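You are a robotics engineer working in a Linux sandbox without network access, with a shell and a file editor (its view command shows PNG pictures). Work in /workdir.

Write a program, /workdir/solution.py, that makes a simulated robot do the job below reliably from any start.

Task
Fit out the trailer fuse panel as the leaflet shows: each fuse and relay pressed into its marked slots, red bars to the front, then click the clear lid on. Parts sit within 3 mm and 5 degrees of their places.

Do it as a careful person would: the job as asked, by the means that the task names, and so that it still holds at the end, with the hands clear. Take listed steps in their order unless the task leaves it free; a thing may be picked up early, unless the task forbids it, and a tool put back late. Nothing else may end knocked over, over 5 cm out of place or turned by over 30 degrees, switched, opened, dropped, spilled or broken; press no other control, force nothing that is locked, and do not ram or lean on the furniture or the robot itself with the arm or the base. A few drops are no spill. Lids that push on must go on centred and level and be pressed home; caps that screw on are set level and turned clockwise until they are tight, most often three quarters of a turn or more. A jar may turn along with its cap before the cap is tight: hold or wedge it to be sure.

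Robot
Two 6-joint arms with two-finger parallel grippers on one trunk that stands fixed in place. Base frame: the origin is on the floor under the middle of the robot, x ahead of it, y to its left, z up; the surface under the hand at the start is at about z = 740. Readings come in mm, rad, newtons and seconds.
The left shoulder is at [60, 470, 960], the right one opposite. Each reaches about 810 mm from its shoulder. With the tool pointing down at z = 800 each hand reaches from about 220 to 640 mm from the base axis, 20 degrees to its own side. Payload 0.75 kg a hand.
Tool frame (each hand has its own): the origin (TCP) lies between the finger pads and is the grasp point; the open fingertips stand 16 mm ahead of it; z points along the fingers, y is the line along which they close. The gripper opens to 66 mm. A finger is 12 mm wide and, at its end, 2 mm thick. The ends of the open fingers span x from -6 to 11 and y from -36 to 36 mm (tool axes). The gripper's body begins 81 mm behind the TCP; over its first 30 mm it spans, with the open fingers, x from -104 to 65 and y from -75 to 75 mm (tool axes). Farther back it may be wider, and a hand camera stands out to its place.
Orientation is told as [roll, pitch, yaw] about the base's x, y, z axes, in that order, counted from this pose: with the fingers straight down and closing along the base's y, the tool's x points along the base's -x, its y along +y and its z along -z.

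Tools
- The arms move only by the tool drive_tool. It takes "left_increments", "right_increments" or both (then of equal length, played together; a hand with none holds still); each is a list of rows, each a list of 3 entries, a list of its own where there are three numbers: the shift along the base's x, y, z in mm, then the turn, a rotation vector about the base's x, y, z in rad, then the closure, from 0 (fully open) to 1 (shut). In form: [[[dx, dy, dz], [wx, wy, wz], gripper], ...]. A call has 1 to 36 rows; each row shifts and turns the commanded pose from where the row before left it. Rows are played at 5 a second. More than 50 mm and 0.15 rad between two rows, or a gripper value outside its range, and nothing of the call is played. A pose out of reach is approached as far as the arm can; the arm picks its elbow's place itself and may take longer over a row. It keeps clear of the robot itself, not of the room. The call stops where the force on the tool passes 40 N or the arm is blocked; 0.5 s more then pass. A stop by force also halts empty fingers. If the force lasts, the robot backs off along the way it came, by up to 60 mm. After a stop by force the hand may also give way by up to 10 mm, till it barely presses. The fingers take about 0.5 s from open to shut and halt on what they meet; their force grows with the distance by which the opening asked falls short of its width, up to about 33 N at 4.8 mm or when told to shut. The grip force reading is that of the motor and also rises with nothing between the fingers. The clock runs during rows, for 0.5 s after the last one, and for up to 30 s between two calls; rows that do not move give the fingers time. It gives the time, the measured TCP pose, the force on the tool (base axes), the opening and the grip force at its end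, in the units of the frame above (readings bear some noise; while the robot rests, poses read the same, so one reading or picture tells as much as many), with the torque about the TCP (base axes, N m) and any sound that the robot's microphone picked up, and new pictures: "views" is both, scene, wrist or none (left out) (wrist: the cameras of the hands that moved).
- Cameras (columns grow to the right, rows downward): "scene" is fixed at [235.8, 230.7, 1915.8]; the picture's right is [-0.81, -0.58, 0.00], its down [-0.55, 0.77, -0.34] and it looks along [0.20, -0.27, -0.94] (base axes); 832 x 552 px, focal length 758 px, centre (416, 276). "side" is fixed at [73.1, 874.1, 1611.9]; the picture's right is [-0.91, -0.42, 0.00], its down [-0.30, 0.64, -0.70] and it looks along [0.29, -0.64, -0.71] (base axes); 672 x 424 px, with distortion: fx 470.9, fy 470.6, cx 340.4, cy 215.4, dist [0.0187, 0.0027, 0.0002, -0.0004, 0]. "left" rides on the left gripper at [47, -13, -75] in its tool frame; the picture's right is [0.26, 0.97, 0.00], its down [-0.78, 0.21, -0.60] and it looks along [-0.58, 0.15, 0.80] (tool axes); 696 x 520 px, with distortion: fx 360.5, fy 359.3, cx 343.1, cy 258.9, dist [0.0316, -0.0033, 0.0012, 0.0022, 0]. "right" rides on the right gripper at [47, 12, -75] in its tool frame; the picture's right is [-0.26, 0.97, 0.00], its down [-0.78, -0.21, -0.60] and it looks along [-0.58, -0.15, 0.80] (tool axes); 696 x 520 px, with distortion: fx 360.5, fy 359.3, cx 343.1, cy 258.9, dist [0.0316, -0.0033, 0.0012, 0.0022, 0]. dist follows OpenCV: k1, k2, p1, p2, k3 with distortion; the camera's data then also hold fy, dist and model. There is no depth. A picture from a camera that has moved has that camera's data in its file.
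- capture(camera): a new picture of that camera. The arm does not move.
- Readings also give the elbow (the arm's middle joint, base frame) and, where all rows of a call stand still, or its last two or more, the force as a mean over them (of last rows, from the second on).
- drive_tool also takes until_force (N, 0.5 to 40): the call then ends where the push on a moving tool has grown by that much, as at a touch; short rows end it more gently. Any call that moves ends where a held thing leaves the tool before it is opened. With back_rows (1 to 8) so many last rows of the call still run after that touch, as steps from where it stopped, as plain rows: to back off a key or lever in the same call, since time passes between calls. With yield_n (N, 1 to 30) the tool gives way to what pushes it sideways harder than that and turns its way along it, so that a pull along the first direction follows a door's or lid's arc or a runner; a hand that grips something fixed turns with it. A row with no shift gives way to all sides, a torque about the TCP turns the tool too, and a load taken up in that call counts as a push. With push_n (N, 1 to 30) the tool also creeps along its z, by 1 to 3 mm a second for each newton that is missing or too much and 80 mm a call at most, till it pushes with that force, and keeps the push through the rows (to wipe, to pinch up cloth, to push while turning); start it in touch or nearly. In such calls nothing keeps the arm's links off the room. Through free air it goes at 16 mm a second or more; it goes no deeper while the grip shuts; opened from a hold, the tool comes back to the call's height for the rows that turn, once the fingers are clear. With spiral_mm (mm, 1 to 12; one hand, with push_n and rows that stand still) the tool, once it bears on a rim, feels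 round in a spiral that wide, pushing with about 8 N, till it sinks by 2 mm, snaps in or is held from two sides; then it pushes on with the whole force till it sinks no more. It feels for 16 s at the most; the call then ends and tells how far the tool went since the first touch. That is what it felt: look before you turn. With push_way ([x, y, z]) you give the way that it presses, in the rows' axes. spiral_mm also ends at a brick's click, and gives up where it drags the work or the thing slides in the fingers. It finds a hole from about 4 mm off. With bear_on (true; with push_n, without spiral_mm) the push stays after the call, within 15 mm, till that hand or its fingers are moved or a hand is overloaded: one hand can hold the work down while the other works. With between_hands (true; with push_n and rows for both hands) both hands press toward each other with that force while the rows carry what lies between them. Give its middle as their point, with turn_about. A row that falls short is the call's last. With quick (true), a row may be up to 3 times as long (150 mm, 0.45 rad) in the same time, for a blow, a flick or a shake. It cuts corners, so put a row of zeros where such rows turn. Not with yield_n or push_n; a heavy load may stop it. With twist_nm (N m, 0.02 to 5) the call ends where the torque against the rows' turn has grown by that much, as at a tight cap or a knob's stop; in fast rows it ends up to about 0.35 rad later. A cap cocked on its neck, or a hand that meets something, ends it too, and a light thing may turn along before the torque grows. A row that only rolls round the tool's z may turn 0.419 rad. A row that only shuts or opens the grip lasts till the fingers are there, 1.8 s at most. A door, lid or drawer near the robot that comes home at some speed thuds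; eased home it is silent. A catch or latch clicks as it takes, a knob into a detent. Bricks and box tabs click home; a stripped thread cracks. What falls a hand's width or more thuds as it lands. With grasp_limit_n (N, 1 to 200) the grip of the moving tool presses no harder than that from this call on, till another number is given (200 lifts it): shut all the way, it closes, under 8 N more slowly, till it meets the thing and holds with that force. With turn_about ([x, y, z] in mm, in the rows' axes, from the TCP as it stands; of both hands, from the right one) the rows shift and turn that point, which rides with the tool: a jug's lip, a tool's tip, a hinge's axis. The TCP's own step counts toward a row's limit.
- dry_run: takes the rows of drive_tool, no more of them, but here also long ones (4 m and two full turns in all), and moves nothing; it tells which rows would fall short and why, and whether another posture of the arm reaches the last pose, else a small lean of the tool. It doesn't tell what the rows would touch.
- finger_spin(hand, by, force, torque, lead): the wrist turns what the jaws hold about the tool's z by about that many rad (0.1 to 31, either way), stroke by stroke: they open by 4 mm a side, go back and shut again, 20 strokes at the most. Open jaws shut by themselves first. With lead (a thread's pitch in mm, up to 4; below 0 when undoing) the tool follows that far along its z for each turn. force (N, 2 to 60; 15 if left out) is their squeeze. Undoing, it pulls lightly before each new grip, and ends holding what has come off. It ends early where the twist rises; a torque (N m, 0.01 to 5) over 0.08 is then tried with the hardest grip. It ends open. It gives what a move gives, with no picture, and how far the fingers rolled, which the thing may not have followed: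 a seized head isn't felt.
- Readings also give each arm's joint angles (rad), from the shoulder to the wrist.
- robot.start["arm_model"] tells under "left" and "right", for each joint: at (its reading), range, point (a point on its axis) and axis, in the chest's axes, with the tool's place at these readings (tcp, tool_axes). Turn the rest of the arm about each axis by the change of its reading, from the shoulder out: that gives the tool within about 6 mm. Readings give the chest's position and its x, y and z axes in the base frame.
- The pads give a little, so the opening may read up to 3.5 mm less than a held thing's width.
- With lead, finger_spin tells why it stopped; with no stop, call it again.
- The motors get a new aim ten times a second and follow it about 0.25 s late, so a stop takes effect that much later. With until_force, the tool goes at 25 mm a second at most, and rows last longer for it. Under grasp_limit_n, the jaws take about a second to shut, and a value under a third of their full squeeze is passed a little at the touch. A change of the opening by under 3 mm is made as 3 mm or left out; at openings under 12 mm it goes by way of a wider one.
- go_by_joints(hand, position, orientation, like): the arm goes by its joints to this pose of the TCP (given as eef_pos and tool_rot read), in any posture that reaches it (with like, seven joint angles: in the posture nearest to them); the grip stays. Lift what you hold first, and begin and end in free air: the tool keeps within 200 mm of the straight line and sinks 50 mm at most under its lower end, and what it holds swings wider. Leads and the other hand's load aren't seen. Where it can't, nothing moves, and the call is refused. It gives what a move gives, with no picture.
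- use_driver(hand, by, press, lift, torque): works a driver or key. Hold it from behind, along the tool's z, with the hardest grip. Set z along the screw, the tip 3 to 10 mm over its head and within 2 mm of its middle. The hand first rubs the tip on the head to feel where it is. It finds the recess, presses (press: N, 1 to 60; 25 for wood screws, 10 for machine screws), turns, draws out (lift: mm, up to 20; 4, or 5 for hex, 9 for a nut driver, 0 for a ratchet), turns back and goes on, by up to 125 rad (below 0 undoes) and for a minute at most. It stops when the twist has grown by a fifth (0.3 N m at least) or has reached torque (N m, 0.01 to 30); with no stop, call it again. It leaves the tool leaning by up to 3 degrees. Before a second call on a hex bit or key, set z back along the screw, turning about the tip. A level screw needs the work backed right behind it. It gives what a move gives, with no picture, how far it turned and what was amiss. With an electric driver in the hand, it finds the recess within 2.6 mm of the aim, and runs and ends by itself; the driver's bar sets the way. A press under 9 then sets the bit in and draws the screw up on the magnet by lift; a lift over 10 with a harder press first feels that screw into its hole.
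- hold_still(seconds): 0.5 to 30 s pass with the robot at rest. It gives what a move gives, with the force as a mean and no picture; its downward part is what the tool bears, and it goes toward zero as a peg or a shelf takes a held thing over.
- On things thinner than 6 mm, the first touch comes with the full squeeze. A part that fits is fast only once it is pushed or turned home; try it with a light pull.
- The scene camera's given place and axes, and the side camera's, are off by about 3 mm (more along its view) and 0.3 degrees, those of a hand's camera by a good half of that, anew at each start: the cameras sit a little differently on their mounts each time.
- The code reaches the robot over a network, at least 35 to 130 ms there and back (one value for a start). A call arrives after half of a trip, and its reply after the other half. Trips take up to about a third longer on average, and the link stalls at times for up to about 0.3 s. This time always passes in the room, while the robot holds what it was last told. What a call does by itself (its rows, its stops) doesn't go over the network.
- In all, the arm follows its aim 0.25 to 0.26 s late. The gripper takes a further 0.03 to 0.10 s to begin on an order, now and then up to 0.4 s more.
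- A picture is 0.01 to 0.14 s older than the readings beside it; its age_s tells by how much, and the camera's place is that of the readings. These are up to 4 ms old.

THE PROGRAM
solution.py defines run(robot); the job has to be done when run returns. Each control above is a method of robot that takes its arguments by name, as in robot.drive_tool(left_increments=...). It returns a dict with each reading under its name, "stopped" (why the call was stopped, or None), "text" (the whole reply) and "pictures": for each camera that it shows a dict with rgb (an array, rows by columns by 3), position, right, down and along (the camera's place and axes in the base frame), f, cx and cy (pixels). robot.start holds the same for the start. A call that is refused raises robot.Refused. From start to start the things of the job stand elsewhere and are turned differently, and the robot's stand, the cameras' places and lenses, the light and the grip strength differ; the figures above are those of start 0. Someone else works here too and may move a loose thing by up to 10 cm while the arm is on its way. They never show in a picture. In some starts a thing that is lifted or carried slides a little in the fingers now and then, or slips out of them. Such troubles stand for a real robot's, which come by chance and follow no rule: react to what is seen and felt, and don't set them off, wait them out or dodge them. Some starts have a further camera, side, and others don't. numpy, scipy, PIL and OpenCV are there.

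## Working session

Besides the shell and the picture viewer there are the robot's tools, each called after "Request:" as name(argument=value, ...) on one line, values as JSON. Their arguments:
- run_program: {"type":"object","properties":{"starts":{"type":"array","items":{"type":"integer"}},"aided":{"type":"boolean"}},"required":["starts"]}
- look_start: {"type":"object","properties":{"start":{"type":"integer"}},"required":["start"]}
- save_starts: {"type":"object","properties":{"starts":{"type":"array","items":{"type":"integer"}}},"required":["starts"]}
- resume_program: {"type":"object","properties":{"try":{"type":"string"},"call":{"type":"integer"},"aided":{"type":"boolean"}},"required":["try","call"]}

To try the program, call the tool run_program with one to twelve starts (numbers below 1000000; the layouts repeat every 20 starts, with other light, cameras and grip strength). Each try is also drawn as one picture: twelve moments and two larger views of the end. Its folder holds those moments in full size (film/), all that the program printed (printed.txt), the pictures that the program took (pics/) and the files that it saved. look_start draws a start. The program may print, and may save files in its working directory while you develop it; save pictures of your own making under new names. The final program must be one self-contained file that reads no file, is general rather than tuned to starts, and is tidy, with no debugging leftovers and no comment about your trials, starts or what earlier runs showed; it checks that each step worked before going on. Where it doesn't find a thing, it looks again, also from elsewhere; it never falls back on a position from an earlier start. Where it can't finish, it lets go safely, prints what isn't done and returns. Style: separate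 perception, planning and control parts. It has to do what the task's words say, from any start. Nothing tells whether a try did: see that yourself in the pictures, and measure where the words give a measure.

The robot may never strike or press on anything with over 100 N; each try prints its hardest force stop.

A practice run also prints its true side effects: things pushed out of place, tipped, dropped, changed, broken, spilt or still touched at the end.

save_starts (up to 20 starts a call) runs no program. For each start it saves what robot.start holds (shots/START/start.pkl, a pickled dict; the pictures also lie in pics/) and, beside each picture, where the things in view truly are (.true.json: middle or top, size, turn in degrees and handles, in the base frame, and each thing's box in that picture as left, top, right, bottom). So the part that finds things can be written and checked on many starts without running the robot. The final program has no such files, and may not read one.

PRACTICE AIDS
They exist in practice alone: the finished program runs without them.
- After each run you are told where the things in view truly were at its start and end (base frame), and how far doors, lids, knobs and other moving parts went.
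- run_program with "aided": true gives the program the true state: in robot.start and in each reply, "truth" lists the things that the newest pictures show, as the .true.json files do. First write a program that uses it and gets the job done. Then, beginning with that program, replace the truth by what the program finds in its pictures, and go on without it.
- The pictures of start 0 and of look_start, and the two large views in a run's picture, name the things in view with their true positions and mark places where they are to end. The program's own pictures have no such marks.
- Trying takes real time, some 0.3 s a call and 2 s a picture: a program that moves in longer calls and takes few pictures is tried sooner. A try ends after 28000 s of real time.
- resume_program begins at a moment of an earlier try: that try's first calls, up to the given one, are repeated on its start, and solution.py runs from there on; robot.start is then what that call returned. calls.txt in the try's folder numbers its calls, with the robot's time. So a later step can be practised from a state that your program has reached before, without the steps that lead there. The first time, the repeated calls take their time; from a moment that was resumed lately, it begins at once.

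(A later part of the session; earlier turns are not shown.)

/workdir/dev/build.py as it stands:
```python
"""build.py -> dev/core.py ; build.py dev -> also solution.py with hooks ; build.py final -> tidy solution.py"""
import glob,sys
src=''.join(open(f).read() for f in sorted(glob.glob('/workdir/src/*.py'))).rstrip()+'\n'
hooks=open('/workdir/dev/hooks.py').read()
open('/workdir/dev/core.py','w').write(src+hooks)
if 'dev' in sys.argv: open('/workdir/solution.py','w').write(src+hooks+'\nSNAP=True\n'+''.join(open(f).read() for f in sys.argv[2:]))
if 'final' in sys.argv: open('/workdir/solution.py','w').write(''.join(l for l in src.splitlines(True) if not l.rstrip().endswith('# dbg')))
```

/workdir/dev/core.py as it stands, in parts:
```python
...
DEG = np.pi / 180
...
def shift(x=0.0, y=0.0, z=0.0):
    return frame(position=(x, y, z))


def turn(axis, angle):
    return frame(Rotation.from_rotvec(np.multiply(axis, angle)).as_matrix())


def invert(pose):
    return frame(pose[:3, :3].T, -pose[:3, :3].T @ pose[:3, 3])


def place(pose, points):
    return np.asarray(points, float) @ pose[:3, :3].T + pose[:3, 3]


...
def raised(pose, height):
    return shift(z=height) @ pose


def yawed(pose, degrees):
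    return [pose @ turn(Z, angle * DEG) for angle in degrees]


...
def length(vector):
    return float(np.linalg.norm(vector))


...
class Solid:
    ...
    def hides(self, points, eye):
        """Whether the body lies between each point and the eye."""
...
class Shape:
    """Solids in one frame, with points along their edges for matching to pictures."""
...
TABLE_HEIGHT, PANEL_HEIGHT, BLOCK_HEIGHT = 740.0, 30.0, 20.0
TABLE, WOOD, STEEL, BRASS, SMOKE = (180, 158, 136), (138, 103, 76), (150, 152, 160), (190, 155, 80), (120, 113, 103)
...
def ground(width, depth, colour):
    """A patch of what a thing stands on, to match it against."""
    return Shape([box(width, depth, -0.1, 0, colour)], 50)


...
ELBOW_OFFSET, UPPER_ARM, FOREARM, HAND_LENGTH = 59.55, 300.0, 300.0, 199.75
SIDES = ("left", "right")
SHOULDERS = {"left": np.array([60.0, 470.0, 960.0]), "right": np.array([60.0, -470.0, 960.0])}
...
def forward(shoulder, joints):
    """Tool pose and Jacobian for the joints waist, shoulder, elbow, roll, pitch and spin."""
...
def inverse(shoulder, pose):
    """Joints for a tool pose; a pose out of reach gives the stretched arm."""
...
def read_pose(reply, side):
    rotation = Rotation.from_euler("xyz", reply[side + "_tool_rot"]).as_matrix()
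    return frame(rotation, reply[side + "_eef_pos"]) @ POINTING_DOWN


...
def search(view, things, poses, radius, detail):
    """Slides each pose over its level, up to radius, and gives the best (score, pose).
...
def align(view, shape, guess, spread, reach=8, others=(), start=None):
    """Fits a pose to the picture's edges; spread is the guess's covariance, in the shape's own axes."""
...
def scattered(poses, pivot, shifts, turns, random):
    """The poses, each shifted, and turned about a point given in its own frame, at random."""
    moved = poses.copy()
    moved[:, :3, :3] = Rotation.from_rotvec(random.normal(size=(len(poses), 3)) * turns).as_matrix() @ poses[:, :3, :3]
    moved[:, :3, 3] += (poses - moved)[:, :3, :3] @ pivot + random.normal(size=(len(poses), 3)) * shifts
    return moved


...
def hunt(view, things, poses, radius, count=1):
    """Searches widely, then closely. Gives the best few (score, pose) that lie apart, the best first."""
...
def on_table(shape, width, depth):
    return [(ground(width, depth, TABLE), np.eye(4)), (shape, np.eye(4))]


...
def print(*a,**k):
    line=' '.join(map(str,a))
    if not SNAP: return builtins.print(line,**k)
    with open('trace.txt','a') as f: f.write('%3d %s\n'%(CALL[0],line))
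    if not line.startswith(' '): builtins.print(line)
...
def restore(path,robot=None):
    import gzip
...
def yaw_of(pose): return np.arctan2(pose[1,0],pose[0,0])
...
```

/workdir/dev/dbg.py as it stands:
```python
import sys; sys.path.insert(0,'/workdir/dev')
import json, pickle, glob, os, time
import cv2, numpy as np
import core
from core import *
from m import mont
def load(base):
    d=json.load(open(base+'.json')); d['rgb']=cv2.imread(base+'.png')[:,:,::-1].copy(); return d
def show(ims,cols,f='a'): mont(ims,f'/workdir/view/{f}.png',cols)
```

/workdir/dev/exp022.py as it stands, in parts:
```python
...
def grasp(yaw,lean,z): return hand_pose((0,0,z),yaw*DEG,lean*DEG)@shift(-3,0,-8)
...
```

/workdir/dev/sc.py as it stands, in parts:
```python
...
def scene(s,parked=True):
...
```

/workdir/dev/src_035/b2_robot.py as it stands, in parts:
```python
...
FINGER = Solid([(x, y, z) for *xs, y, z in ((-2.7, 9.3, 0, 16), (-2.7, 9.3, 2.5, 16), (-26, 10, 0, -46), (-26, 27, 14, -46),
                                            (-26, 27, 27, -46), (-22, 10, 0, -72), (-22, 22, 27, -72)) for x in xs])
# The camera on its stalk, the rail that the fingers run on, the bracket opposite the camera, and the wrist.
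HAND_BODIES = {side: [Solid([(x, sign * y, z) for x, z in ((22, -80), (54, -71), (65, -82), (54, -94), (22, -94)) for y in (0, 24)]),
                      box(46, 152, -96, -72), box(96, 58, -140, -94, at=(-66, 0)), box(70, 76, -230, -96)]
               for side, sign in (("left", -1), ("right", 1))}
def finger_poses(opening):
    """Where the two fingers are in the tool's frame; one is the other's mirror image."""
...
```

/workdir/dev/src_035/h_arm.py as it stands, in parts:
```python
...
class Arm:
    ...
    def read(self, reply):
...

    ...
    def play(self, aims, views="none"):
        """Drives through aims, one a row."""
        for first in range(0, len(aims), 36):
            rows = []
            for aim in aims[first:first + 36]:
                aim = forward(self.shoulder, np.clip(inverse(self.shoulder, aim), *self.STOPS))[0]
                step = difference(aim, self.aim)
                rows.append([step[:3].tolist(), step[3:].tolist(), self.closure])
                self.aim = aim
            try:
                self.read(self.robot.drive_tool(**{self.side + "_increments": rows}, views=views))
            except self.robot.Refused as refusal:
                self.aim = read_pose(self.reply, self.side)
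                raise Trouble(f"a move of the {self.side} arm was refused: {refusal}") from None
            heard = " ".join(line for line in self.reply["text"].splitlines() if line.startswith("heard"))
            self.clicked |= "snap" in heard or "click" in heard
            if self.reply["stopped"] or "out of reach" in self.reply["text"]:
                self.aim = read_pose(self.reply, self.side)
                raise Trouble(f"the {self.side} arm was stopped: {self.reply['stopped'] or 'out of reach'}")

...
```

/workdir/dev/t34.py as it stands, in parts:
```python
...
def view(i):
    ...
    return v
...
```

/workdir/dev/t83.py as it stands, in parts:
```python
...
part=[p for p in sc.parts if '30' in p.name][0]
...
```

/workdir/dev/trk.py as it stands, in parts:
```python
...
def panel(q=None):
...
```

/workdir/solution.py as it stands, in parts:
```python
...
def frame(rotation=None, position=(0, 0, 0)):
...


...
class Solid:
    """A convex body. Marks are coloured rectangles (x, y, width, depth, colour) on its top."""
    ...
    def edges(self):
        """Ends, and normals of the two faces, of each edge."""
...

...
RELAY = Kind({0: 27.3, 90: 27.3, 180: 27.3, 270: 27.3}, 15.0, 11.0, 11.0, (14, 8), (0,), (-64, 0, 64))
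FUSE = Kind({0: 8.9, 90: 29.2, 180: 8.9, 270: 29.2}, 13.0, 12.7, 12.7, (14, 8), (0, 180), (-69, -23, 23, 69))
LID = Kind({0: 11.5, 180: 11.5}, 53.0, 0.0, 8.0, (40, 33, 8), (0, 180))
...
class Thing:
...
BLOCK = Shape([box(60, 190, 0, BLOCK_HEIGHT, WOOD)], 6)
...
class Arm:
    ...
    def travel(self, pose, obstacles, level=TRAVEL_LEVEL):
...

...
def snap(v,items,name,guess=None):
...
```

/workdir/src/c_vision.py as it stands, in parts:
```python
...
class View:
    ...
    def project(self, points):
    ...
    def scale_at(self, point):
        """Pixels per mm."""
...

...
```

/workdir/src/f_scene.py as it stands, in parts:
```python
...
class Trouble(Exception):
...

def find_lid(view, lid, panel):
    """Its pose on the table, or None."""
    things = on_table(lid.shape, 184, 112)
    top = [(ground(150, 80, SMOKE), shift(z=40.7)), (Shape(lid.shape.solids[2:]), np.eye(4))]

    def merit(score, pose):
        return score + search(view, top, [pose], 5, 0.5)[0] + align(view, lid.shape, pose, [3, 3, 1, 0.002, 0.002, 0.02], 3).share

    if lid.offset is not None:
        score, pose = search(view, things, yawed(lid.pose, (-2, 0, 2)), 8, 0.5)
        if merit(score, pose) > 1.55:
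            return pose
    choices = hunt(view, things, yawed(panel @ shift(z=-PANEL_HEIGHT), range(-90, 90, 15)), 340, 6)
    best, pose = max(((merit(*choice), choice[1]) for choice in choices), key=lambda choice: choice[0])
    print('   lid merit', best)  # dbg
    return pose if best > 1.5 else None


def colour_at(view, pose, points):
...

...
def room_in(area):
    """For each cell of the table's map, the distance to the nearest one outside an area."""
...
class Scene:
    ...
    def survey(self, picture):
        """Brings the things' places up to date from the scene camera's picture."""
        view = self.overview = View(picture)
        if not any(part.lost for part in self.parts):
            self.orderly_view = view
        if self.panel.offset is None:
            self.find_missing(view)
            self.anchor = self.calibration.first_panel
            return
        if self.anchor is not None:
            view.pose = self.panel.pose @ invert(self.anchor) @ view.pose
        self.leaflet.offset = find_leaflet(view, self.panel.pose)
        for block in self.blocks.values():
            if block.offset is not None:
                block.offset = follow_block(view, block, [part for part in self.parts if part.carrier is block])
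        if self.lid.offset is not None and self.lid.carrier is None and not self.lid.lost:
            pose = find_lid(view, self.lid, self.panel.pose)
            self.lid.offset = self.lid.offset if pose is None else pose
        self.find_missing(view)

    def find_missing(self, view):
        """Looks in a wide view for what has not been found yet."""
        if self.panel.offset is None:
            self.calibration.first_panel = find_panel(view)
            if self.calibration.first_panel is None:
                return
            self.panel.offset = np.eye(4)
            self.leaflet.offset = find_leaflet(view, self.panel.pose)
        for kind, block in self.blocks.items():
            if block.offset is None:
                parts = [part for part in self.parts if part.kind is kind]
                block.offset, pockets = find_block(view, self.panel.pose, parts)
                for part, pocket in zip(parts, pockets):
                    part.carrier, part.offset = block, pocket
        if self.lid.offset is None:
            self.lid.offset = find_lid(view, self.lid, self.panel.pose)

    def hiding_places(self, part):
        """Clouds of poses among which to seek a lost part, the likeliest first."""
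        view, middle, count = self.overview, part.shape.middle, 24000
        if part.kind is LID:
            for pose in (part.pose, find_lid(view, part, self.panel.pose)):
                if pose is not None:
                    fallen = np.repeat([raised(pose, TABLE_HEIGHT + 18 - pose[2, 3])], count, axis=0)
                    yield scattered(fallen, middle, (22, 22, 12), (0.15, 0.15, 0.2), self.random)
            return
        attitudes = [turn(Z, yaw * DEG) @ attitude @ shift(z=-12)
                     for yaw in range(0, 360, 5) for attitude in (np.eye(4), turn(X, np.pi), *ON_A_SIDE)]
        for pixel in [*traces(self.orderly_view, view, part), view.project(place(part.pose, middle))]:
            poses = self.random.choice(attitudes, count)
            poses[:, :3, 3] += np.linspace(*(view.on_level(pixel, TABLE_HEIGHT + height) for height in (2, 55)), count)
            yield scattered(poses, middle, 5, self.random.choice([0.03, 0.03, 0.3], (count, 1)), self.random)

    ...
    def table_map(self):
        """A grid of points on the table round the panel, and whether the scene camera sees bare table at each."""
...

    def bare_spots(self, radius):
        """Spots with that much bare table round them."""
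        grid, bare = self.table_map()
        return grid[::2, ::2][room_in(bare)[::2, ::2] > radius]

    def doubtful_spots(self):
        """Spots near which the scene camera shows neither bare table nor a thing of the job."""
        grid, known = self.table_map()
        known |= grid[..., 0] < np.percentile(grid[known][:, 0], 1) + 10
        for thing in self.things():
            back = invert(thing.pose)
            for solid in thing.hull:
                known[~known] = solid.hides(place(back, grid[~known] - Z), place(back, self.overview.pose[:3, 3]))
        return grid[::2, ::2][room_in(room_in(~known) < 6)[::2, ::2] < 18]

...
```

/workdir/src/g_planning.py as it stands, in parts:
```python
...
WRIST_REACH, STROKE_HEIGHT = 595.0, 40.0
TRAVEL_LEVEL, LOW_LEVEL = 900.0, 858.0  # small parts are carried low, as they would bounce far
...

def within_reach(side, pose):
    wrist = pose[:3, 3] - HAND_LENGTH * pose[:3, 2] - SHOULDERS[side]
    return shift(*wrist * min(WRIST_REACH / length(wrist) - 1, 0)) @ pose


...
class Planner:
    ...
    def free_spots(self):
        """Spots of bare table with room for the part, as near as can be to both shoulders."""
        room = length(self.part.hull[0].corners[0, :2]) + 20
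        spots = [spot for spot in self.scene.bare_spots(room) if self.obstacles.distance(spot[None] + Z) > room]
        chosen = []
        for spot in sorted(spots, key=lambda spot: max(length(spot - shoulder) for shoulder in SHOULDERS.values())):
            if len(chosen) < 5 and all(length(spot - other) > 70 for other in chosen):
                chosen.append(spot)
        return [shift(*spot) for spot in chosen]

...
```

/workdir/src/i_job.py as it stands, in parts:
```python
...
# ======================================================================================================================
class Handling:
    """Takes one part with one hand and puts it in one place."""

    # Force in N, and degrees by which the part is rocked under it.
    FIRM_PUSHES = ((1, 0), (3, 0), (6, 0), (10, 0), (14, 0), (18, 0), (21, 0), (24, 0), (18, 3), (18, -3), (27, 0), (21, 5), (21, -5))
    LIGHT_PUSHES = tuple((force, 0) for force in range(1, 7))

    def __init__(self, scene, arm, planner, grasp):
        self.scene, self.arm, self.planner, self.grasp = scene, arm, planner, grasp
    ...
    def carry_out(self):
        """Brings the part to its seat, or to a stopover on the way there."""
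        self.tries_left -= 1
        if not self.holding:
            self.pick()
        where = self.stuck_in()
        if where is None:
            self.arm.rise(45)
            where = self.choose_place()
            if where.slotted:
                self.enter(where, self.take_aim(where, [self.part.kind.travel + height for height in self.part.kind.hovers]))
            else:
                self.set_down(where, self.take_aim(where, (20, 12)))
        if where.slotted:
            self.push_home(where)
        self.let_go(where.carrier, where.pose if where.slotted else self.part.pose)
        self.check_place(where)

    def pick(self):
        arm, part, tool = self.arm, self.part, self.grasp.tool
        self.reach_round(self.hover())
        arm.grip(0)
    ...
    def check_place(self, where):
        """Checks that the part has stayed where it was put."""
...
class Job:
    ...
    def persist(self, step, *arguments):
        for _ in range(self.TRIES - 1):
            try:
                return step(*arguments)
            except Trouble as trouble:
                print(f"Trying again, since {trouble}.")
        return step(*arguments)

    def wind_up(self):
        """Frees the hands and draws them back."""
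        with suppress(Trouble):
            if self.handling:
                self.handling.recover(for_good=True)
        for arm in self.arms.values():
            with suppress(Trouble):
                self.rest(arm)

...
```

View /workdir/view/a.png

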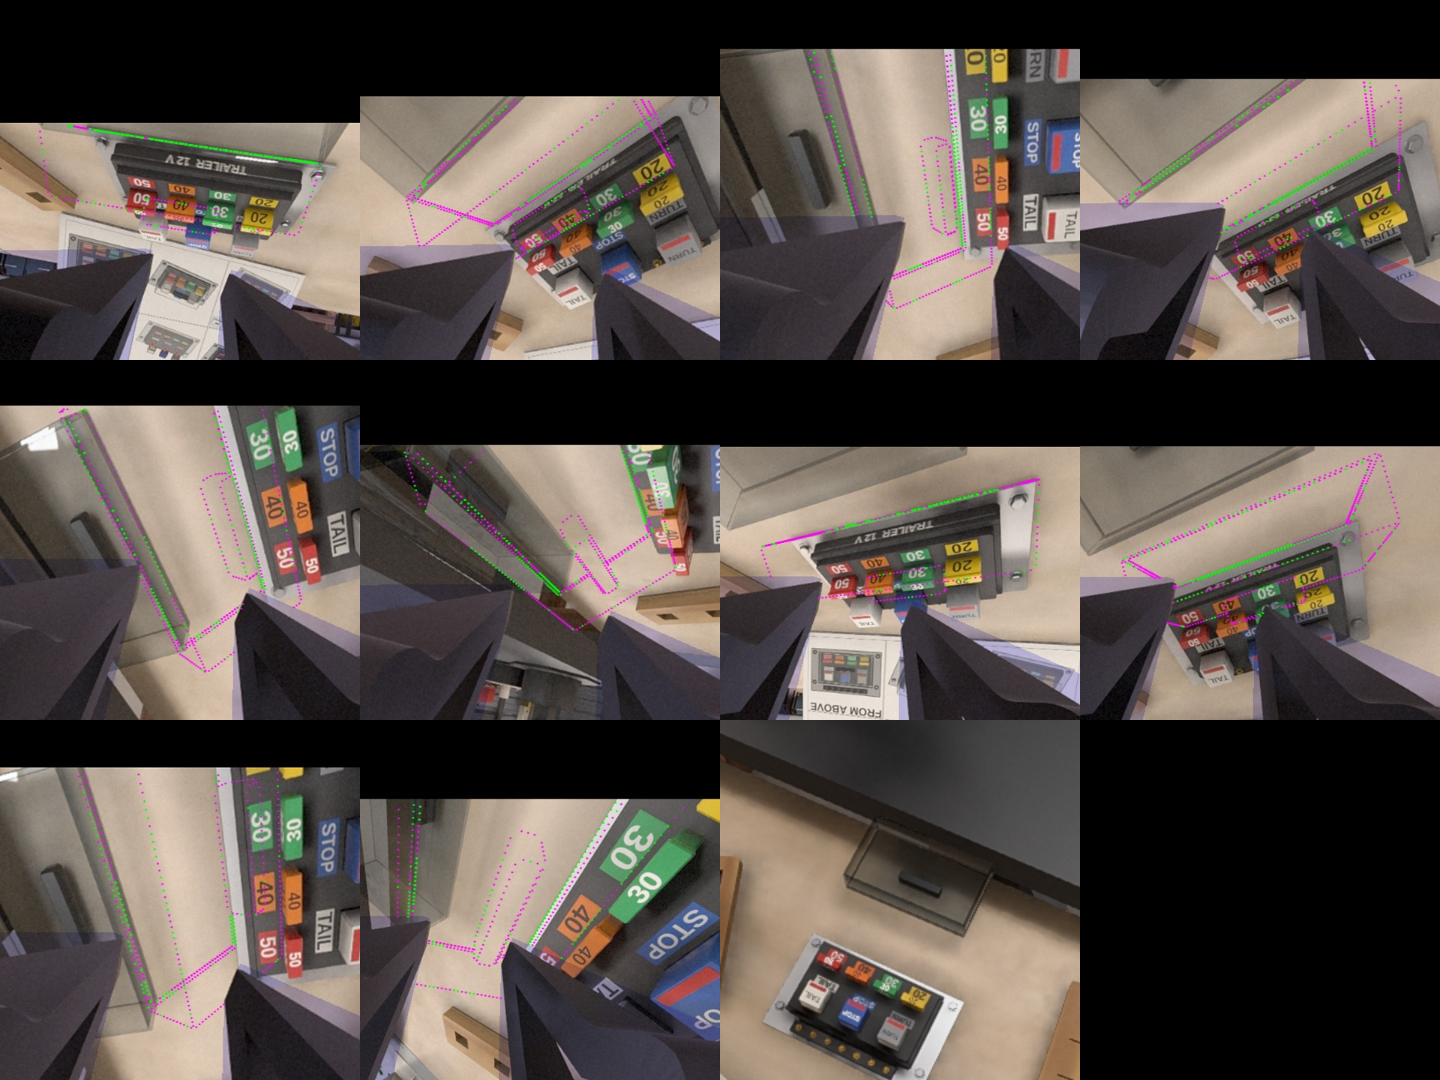

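```bash
cd /workdir; cat > dev/t84.py <<'E'
from rv import *
job=restore('runs/041_start16/state515.pkl'); sc=job.scene; view=sc.overview; lid=sc.lid
things = on_table(lid.shape, 184, 112)
top = [(ground(150, 80, SMOKE), shift(z=40.7)), (Shape(lid.shape.solids[2:]), np.eye(4))]
for score,pose in hunt(view, things, yawed(sc.panel.pose @ shift(z=-PANEL_HEIGHT), range(-90, 90, 15)), 340, 6):
    print(pose[:3,3],round(yaw_of(pose)/DEG),np.round([score,search(view, top, [pose], 5, 0.5)[0],align(view, lid.shape, pose, [3, 3, 1, 0.002, 0.002, 0.02], 3).share],2).tolist())
print(hunt(view, top, yawed(sc.panel.pose @ shift(z=-PANEL_HEIGHT), range(-90, 90, 15)), 340, 2))
E
python3 dev/t84.py; for s in 17 18; do grep -B7 "out of reach\.$" runs/041_start$s/trace.txt | cut -c1-200; done; grep -B6 "STOP relay has moved" runs/041_start18/trace.txt runs/041_start10/trace.txt -h | cut -c1-100 | grep -v panel
```

```text
[216.3   4.8 740.9] -89 [0.39, 0.22, 0.68]
[ 114.7 -119.3  740.9] -89 [0.37, 0.11, 0.14]
[481.  429.7 740.9] -22 [0.36, 0.5, 0.24]
[706.2  82.4 740.9] -101 [0.35, 0.52, 0.25]
[110.8 333.8 740.9] -90 [0.34, 0.11, 0.16]
[450.4  61.6 740.9] -91 [0.33, 0.3, 0.24]
[(0.5543129444122314, array([[  0.1,   1. ,   0. , 711.2],
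       [ -1. ,   0.1,   0. ,  77. ],
       [  0. ,   0. ,   1. , 740.9],
       [  0. ,   0. ,   0. ,   1. ]])), (0.5168418288230896, array([[  0.8,   0.5,   0. , 477.5],
       [ -0.5,   0.8,   0. , 429.1],
       [  0. ,   0. ,   1. , 740.9],
       [  0. ,   0. ,   0. ,   1. ]]))]
466 Trying again, since it was let go on purpose at [507. -89. 859.].
471    follow the relay block 0.73 0.73 [ 0.  0.  0.  0.  0. -1.]
471    follow the fuse block 0.82 0.83 [0. 0. 0. 0. 0. 1.]
471    lid merit 1.06667863867553
478    recognise 0.63 0.62 [505.1 -90.2 767.6] 5
478   == the lid right [ -1.6   0.   61.4  15.7  -0.  179.3]
480    !! drive_tool None ['right hand out of reach, approached as far as the arm can: row 18 (row 18: the arm is stretched; short by 6.0 mm and 0.0 rad)']
480 Trying again, since the right arm was stopped: out of reach.
126    hold 0.31 71 [-3.6 -2.1 12.1  0.1  0.4  0. ]
126    hold 0.2 47 [-0.6 -1.5  0.9  0.  -2.1  0. ]
126 Trying again, since the STOP relay has moved in the fingers.
128    hold 0.32 76 [-2.6 -1.2  9.3  0.   1.1 -0.3]
128    hold 0.24 57 [-0.8  0.5 -1.4 -0.1 -0.6  0. ]
128 Trying again, since the STOP relay has moved in the fingers.
129    !! drive_tool None ['right hand out of reach, approached as far as the arm can: row 1 (row 1: the arm is stretched; short by 10.0 mm and 0.0 rad)']
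129 Trying again, since the right arm was stopped: out of reach.
119    hold 0.85 201 [ 0.1  0.1  0.2  0.  -0.5  0.4]
119    hover [-0.6  0.5  1.5  0.2  0.  -0. ]
122 Trying again, since it was let go on purpose at [516. -29. 818.].
124    hold 0.2 45 [-0.4 -1.8  1.4  0.1  0.4  0.1]
124    hold 0.28 68 [-2.6 -1.9  2.9 -0.  -3.7 -0.1]
124 Trying again, since the STOP relay has moved in the fingers.
126    hold 0.31 71 [-3.6 -2.1 12.1  0.1  0.4  0. ]
126    hold 0.2 47 [-0.6 -1.5  0.9  0.  -2.1  0. ]
126 Trying again, since the STOP relay has moved in the fingers.
128    hold 0.32 76 [-2.6 -1.2  9.3  0.   1.1 -0.3]
128    hold 0.24 57 [-0.8  0.5 -1.4 -0.1 -0.6  0. ]
128 Trying again, since the STOP relay has moved in the fingers.
--
101    hold 0.84 185 [ 0.1  0.  -0.3 -0.1 -0.2  0. ]
101    hover [-0.8 -0.3 -0.2  0.4  0.1 -0.1]
104 Trying again, since it was let go on purpose at [476. -90. 823.].
106    hold 0.34 73 [ 2.3 -0.3 -9.4 -0.1  0.3 -0.1]
106    hold 0.44 97 [  0.2  -0.6 -15.9  -0.1  -9.8  -0.3]
106 Trying again, since the STOP relay has moved in the fingers.
--
111    hold 0.31 67 [ 3.9 -0.1 -7.  -0.3  0.1 -0.2]
111    hold 0.49 108 [  0.2  -0.6 -15.9  -0.1  -9.2  -0.3]
111    hover [ 2.  -4.1 -5.6 -0.5 -1.8 -0.5]
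113    hold 0.34 74 [  1.8  -0.2 -10.2  -0.3   0.2  -0.2]
113    hold 0.42 94 [  0.3  -0.6 -16.   -0.2 -10.6  -0. ]
113 Trying again, since the STOP relay has moved in the fingers.
115    hold 0.31 68 [ 2.3 -0.2 -9.6 -0.2 -0.1 -0.1]
115    hold 0.42 93 [  0.   -0.5 -15.8  -0.1  -8.6  -0.3]
115 Trying again, since the STOP relay has moved in the fingers.
```

```bash
cd /workdir; cat > dev/t85.py <<'E'
from rv import *
for run,c in (('041_start17',480),('041_start18',129)):
    L=pickle.load(open(f'runs/{run}/log.pkl','rb'))
    e=[e for e in L if e[0]=='drive_tool' and e[1]==c][0]
    p=read_pose(e[3],'right'); print(length(p[:3,3]-HAND_LENGTH*p[:3,2]-SHOULDERS['right']),e[3]['right_joint angles'],len(e[2]['right_increments']),np.round(e[2]['right_increments'][-1][0]),[l for l in e[3]['text'].split('\n') if 'reach' in l])
mx=[]
for run in sorted(glob.glob('runs/036_*')):
    L=pickle.load(open(f'{run}/log.pkl','rb'))
    mx.append(round(max(length((p:=read_pose(e[3],s))[:3,3]-HAND_LENGTH*p[:3,2]-SHOULDERS[s]) for e in L if e[0]=='drive_tool' for s in SIDES)))
print(mx)
E
python3 dev/t85.py
```

```text
605.6692441072174 [0.773, 1.11, 0.0, 0.258, -0.154, 1.831, 2.365] 18 [4. 4. 2.] ['right hand out of reach, approached as far as the arm can: row 18 (row 18: the arm is stretched; short by 6.0 mm and 0.0 rad)']
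605.7810273755936 [0.668, 1.059, 0.0, 0.216, 0.351, 1.55, -0.892] 5 [-2. -2.  8.] ['right hand out of reach, approached as far as the arm can: row 1 (row 1: the arm is stretched; short by 10.0 mm and 0.0 rad)']
[596, 579, 579, 593, 594, 596, 597, 587, 586, 593, 589, 575]
```

```bash
cd /workdir; python3 - <<'E'
def sub(p,a,b):
    s=open(p).read(); assert s.count(a)==1,(p,a,s.count(a)); open(p,'w').write(s.replace(a,b))
G,F,H,J='src/g_planning.py','src/f_scene.py','src/h_arm.py','src/i_job.py'
sub(G,"def within_reach(side, pose):","def within_reach(side, pose, reach=WRIST_REACH):")
sub(G,"min(WRIST_REACH / length(wrist) - 1, 0)","min(reach / length(wrist) - 1, 0)")
sub(H,"""                aim = forward(self.shoulder, np.clip(inverse(self.shoulder, aim), *self.STOPS))[0]
""","""                joints = inverse(self.shoulder, within_reach(self.side, aim, WRIST_REACH + 6))
                aim = forward(self.shoulder, np.clip(joints, *self.STOPS))[0]
""")
sub(F,'''def find_lid(view, lid, panel):
    """Its pose on the table, or None."""''','''def find_lid(view, lid, panel):
    """Its likeliest pose on the table, and whether it is clearly seen there."""''')
sub(F,"""        if merit(score, pose) > 1.55:
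            return pose
""","""        if merit(score, pose) > 1.55:
            return pose, True
""")
sub(F,"    return pose if best > 1.5 else None\n","    return pose, best > 1.5\n")
sub(F,"""        if self.lid.offset is not None and self.lid.carrier is None and not self.lid.lost:
            pose = find_lid(view, self.lid, self.panel.pose)
            self.lid.offset = self.lid.offset if pose is None else pose
        self.find_missing(view)
""","""        if self.lid.offset is not None and self.lid.carrier is None and not self.lid.lost:
            self.follow_lid(view)
        self.find_missing(view)

    def follow_lid(self, view):
        pose, seen = find_lid(view, self.lid, self.panel.pose)
        if seen:
            self.lid.offset = pose
""")
sub(F,"""            self.lid.offset = find_lid(view, self.lid, self.panel.pose)
""","""            self.follow_lid(view)
""")
sub(F,"""            for pose in (part.pose, find_lid(view, part, self.panel.pose)):
                if pose is not None:
                    fallen = np.repeat([raised(pose, TABLE_HEIGHT + 18 - pose[2, 3])], count, axis=0)
                    yield scattered(fallen, middle, (22, 22, 12), (0.15, 0.15, 0.2), self.random)
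            return
""","""            likeliest, seen = find_lid(view, part, self.panel.pose)
            for pose in (likeliest, part.pose) if seen or self.random.random() < 0.5 else (part.pose, likeliest):
                level = shift(*pose[:2, 3], TABLE_HEIGHT + 18) @ turn(Z, np.arctan2(pose[1, 0], pose[0, 0]))
                yield scattered(np.repeat([level], count, axis=0), middle, (22, 22, 12), (0.15, 0.15, 0.2), self.random)
            return
""")
sub(F,'''    def bare_spots(self, radius):
        """Spots with that much bare table round them."""
        grid, bare = self.table_map()
        return''','''    def hidden_by(self, things, points):
        """Whether each point on the table is under or behind one of the things, as the scene camera sees it."""
        return np.any([solid.hides(place(invert(thing.pose), points - Z), place(invert(thing.pose), self.overview.pose[:3, 3]))
                       for thing in things for solid in thing.hull], axis=0)

    def bare_spots(self, radius, part):
        """Spots with that much bare table round them once the part is lifted."""
        grid, bare = self.table_map()
        if part.carrier is None:
            bare |= room_in(~self.hidden_by([part], grid.reshape(-1, 3)).reshape(bare.shape)) < 12
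        return''')
sub(F,"""        for thing in self.things():
            back = invert(thing.pose)
            for solid in thing.hull:
                known[~known] = solid.hides(place(back, grid[~known] - Z), place(back, self.overview.pose[:3, 3]))
""","""        known[~known] = self.hidden_by(self.things(), grid[~known])
""")
sub(G,"self.scene.bare_spots(room)","self.scene.bare_spots(room, self.part)")
sub(J,"""        self.check_place(where)

""","""        self.check_place(where)
        if self.planner.fallen:
            self.part.failed_grasps.append(self.grasp)  # so that stopovers don't lead round in a circle

""")
sub(J,"""            except Trouble as trouble:
                print(f"Trying again""","""            except SETBACKS as trouble:
                print(f"Trying again""")
sub(J,"    except Trouble as trouble:\n        print(f\"Stopped","    except SETBACKS as trouble:\n        print(f\"Stopped")
sub(J,"""        with suppress(Trouble):
            if self""","""        with suppress(*SETBACKS):
            if self""")
sub(J,"            with suppress(Trouble):\n                self.rest","            with suppress(*SETBACKS):\n                self.rest")
sub(J,"class Handling:","SETBACKS = (Trouble, ValueError, cv2.error)  # the last two come of pictures that make no sense\n\n\nclass Handling:")
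E
grep -n "free_spots\|part.carrier" src/g_planning.py; python3 dev/build.py; python3 dev/t83.py
```

```text
122:        self.here = Place(part.carrier, part.offset)
199:            places = self.flat_places(None, self.free_spots, [np.eye(4)])
203:            places += self.flat_places(None, self.free_spots[:3], ON_A_SIDE)
215:    def free_spots(self):
241:        places = self.flat_places(None, self.free_spots, [np.eye(4)] if self.part.kind is LID else [np.eye(4), *ON_A_SIDE])
[('the 50 A fuse', True, 'the panel'), ('the 40 A fuse', True, 'the panel'), ('the 30 A fuse', False, None), ('the 20 A fuse', False, 'the fuse block')] 1
[array([260., 101.]), array([ 260., -159.]), array([400., 121.]), array([ 340., -159.]), array([480., 121.])]
38.3 left 34.3 6.8 0.3 1.7 -> [259.8 100.7 744.5 -69.3  69.3 -69.3] 29.6 False
26.6 left 34.3 6.8 4.0 3.2 -> [399.8 120.7 754.6 -90.7  52.4  90.7] 12.6 False
9.6 left 8.9 5.2 3.8 0.6 -> [428.8 -10.4 769.    0.    0.  -89.9] 0.0 True
19.86028480529785
```

```bash
cd /workdir; python3 - <<'E'
def sub(p,a,b):
    s=open(p).read(); assert s.count(a)==1,(p,a,s.count(a)); open(p,'w').write(s.replace(a,b))
sub('src/f_scene.py'," if seen or self.random.random() < 0.5 else"," if seen else")
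E
python3 dev/build.py final; python3 - <<'E'
import ast,re,collections
s=open('/workdir/solution.py').read(); t=ast.parse(s)
words=collections.Counter(re.findall(r'[A-Za-z_]\w*',s))
names=set()
for n in ast.walk(t):
    if isinstance(n,(ast.FunctionDef,ast.ClassDef)): names.add(n.name)
    if isinstance(n,ast.Name) and isinstance(n.ctx,ast.Store): names.add(n.id)
    if isinstance(n,ast.Attribute) and isinstance(n.ctx,ast.Store): names.add(n.attr)
    if isinstance(n,ast.alias): names.add(n.name)
    if isinstance(n,ast.arg): names.add(n.arg)
print([n for n in names if words[n]<2])
for f in ast.walk(t):
    if isinstance(f,ast.FunctionDef):
        st={n.id for n in ast.walk(f) if isinstance(n,ast.Name) and isinstance(n.ctx,ast.Store)}|{a.arg for a in f.args.args}
        ld={n.id for n in ast.walk(f) if isinstance(n,ast.Name) and isinstance(n.ctx,ast.Load)}
        if st-ld-{'_'}: print(f.name,st-ld-{'_'})
L=s.split('\n'); print(len(L),[(i+1,len(l)) for i,l in enumerate(L) if len(l)>130])
print([l for l in L if 'print(' in l or 'snap(' in l or 'D6' in l or 'open(' in l or 'truth' in l])
E
python3 -m pyflakes solution.py 2>&1 | head -3
```

```text
['numpy']
1834 [(371, 133), (699, 135), (905, 132), (916, 140), (1028, 138), (1083, 131), (1255, 131), (1267, 138), (1463, 134), (1598, 131)]
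['                print(f"Trying again, since {trouble}.")', '        print(f"Stopped, since {trouble}.")', '    print("Not fitted: " + ", ".join(undone) + "." if undone else "All relays, fuses and the lid are fitted.")']
python3.13: No module named pyflakes
```

```bash
cd /workdir; awk 'length>128 {print FILENAME":"FNR": "$0}' src/*.py | grep -v "# dbg"
```

```text
src/b2_robot.py:71: HAND_BODIES = {side: [Solid([(x, sign * y, z) for x, z in ((22, -80), (54, -71), (65, -82), (54, -94), (22, -94)) for y in (0, 24)]),
src/c_vision.py:319:         pixels, ahead, inner = (view.project((points[self.chosen] @ poses[:, :3, :3].transpose(0, 2, 1) + poses[:, None, :3, 3])[seen])
src/f_scene.py:55:         return score + search(view, top, [pose], 5, 0.5)[0] + align(view, lid.shape, pose, [3, 3, 1, 0.002, 0.002, 0.02], 3).share
src/f_scene.py:119:     clarity *= np.exp(-(np.linalg.norm(np.indices(after.size).T - after.project(below), axis=2) / after.scale_at(below) / 330) ** 4)
src/f_scene.py:130:     redness = [red - max(green, blue) for red, green, blue in (colour_at(view, pose, bar) for pose in yawed(relay.pose, range(0, 360, 90)))]
src/f_scene.py:148:         self.blocks = {kind: Thing(f"the {name} block", BLOCK, BLOCK.solids) for kind, name in ((RELAY, "relay"), (FUSE, "fuse"))}
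src/f_scene.py:244:         grid = np.dstack([*np.meshgrid(*(steps + centre for centre in self.panel.pose[:2, 3])), np.full((len(steps),) * 2, TABLE_HEIGHT)])
src/f_scene.py:304:         """Measures how a part sits in the hand, given its pose in the camera's frame when it was taken. Gives how far it has sunk.
src/g_planning.py:158:         """The cost of narrow gaps round the hand. To take a fallen part, the fingers may brush its neighbours as a last resort."""
src/g_planning.py:170:         bodies = [(solid, tool) for solid in HAND_BODIES[grasp.side]] + [(FINGER, tool @ pose) for pose in finger_poses(grasp.width + 12)]
src/i_job.py:11:     FIRM_PUSHES = ((1, 0), (3, 0), (6, 0), (10, 0), (14, 0), (18, 0), (21, 0), (24, 0), (18, 3), (18, -3), (27, 0), (21, 5), (21, -5))
src/i_job.py:150:         self.arm.travel(raised(goal, height + STROKE_HEIGHT), self.obstacles, TRAVEL_LEVEL if self.part.kind is LID else LOW_LEVEL)
```

```bash
cd /workdir; python3 - <<'E'
def sub(p,a,b):
    s=open(p).read(); assert s.count(a)==1,(p,a,s.count(a)); open(p,'w').write(s.replace(a,b))
B,C,G,F,J='src/b2_robot.py','src/c_vision.py','src/g_planning.py','src/f_scene.py','src/i_job.py'
sub(B,"""HAND_BODIES = {side: [Solid([(x, sign * y, z) for x, z in ((22, -80), (54, -71), (65, -82), (54, -94), (22, -94)) for y in (0, 24)]),
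""","""CAMERA_PROFILE = ((22, -80), (54, -71), (65, -82), (54, -94), (22, -94))
HAND_BODIES = {side: [Solid([(x, sign * y, z) for x, z in CAMERA_PROFILE for y in (0, 24)]),
""")
sub(B,"""# The camera on its stalk, the rail that the fingers run on, the bracket opposite the camera, and the wrist.
CAMERA_PROFILE = ((22, -80), (54, -71), (65, -82), (54, -94), (22, -94))
""","""CAMERA_PROFILE = ((22, -80), (54, -71), (65, -82), (54, -94), (22, -94))
# The camera on its stalk, the rail that the fingers run on, the bracket opposite the camera, and the wrist.
""")
sub(C,"""        pixels, ahead, inner = (view.project((points[self.chosen] @ poses[:, :3, :3].transpose(0, 2, 1) + poses[:, None, :3, 3])[seen])
""","""        turned, origins = poses[:, :3, :3].transpose(0, 2, 1), poses[:, None, :3, 3]
        pixels, ahead, inner = (view.project((points[self.chosen] @ turned + origins)[seen])
""")
sub(F,"""        return score + search(view, top, [pose], 5, 0.5)[0] + align(view, lid.shape, pose, [3, 3, 1, 0.002, 0.002, 0.02], 3).share
""","""        edges = align(view, lid.shape, pose, [3, 3, 1, 0.002, 0.002, 0.02], 3)
        return score + search(view, top, [pose], 5, 0.5)[0] + edges.share
""")
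sub(F,"""    clarity *= np.exp(-(np.linalg.norm(np.indices(after.size).T - after.project(below), axis=2) / after.scale_at(below) / 330) ** 4)
""","""    distance = np.linalg.norm(np.indices(after.size).T - after.project(below), axis=2) / after.scale_at(below)
    clarity *= np.exp(-(distance / 330) ** 4)
""")
sub(F,"""    redness = [red - max(green, blue) for red, green, blue in (colour_at(view, pose, bar) for pose in yawed(relay.pose, range(0, 360, 90)))]
""","""    colours = [colour_at(view, pose, bar) for pose in yawed(relay.pose, range(0, 360, 90))]
    redness = [red - max(green, blue) for red, green, blue in colours]
""")
sub(F,"""        self.blocks = {kind: Thing(f"the {name} block", BLOCK, BLOCK.solids) for kind, name in ((RELAY, "relay"), (FUSE, "fuse"))}
""","""        self.blocks = {RELAY: Thing("the relay block", BLOCK, BLOCK.solids), FUSE: Thing("the fuse block", BLOCK, BLOCK.solids)}
""")
sub(F,"""        grid = np.dstack([*np.meshgrid(*(steps + centre for centre in self.panel.pose[:2, 3])), np.full((len(steps),) * 2, TABLE_HEIGHT)])
""","""        x, y = np.meshgrid(*(steps + centre for centre in self.panel.pose[:2, 3]))
        grid = np.dstack([x, y, np.full(x.shape, TABLE_HEIGHT)])
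""")
sub(F,'''        """Measures how a part sits in the hand, given its pose in the camera's frame when it was taken. Gives how far it has sunk.

        It can slide and turn only in the plane of the pads, and mostly slides up or down.
''','''        """Measures how a part sits in the hand, and gives how far it has sunk.

        as_taken is its first pose in the camera's frame. It can move only in the plane of the pads, and mostly up or down.
''')
sub(G,'''        """The cost of narrow gaps round the hand. To take a fallen part, the fingers may brush its neighbours as a last resort."""''',
'''        """The cost of narrow gaps round the hand. As a last resort, the fingers may brush a fallen part's neighbours."""''')
sub(G,"""        bodies = [(solid, tool) for solid in HAND_BODIES[grasp.side]] + [(FINGER, tool @ pose) for pose in finger_poses(grasp.width + 12)]
""","""        bodies = [(solid, tool) for solid in HAND_BODIES[grasp.side]]
        bodies += [(FINGER, tool @ pose) for pose in finger_poses(grasp.width + 12)]
""")
sub(J,"(24, 0), (18, 3), (18, -3), (27, 0)","(24, 0),\n                   (18, 3), (18, -3), (27, 0)")
sub(J,"""        self.arm.travel(raised(goal, height + STROKE_HEIGHT), self.obstacles, TRAVEL_LEVEL if self.part.kind is LID else LOW_LEVEL)
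""","""        level = TRAVEL_LEVEL if self.part.kind is LID else LOW_LEVEL
        self.arm.travel(raised(goal, height + STROKE_HEIGHT), self.obstacles, level)
""")
E
python3 dev/build.py final; python3 -c "import runpy;d=runpy.run_path('solution.py');print(d['run'])"; awk 'length>128' solution.py; cp solution.py dev/final_a.py; cp -r src dev/src_042
```

```text
<function run at 0x7fa9ba32ef20>
```

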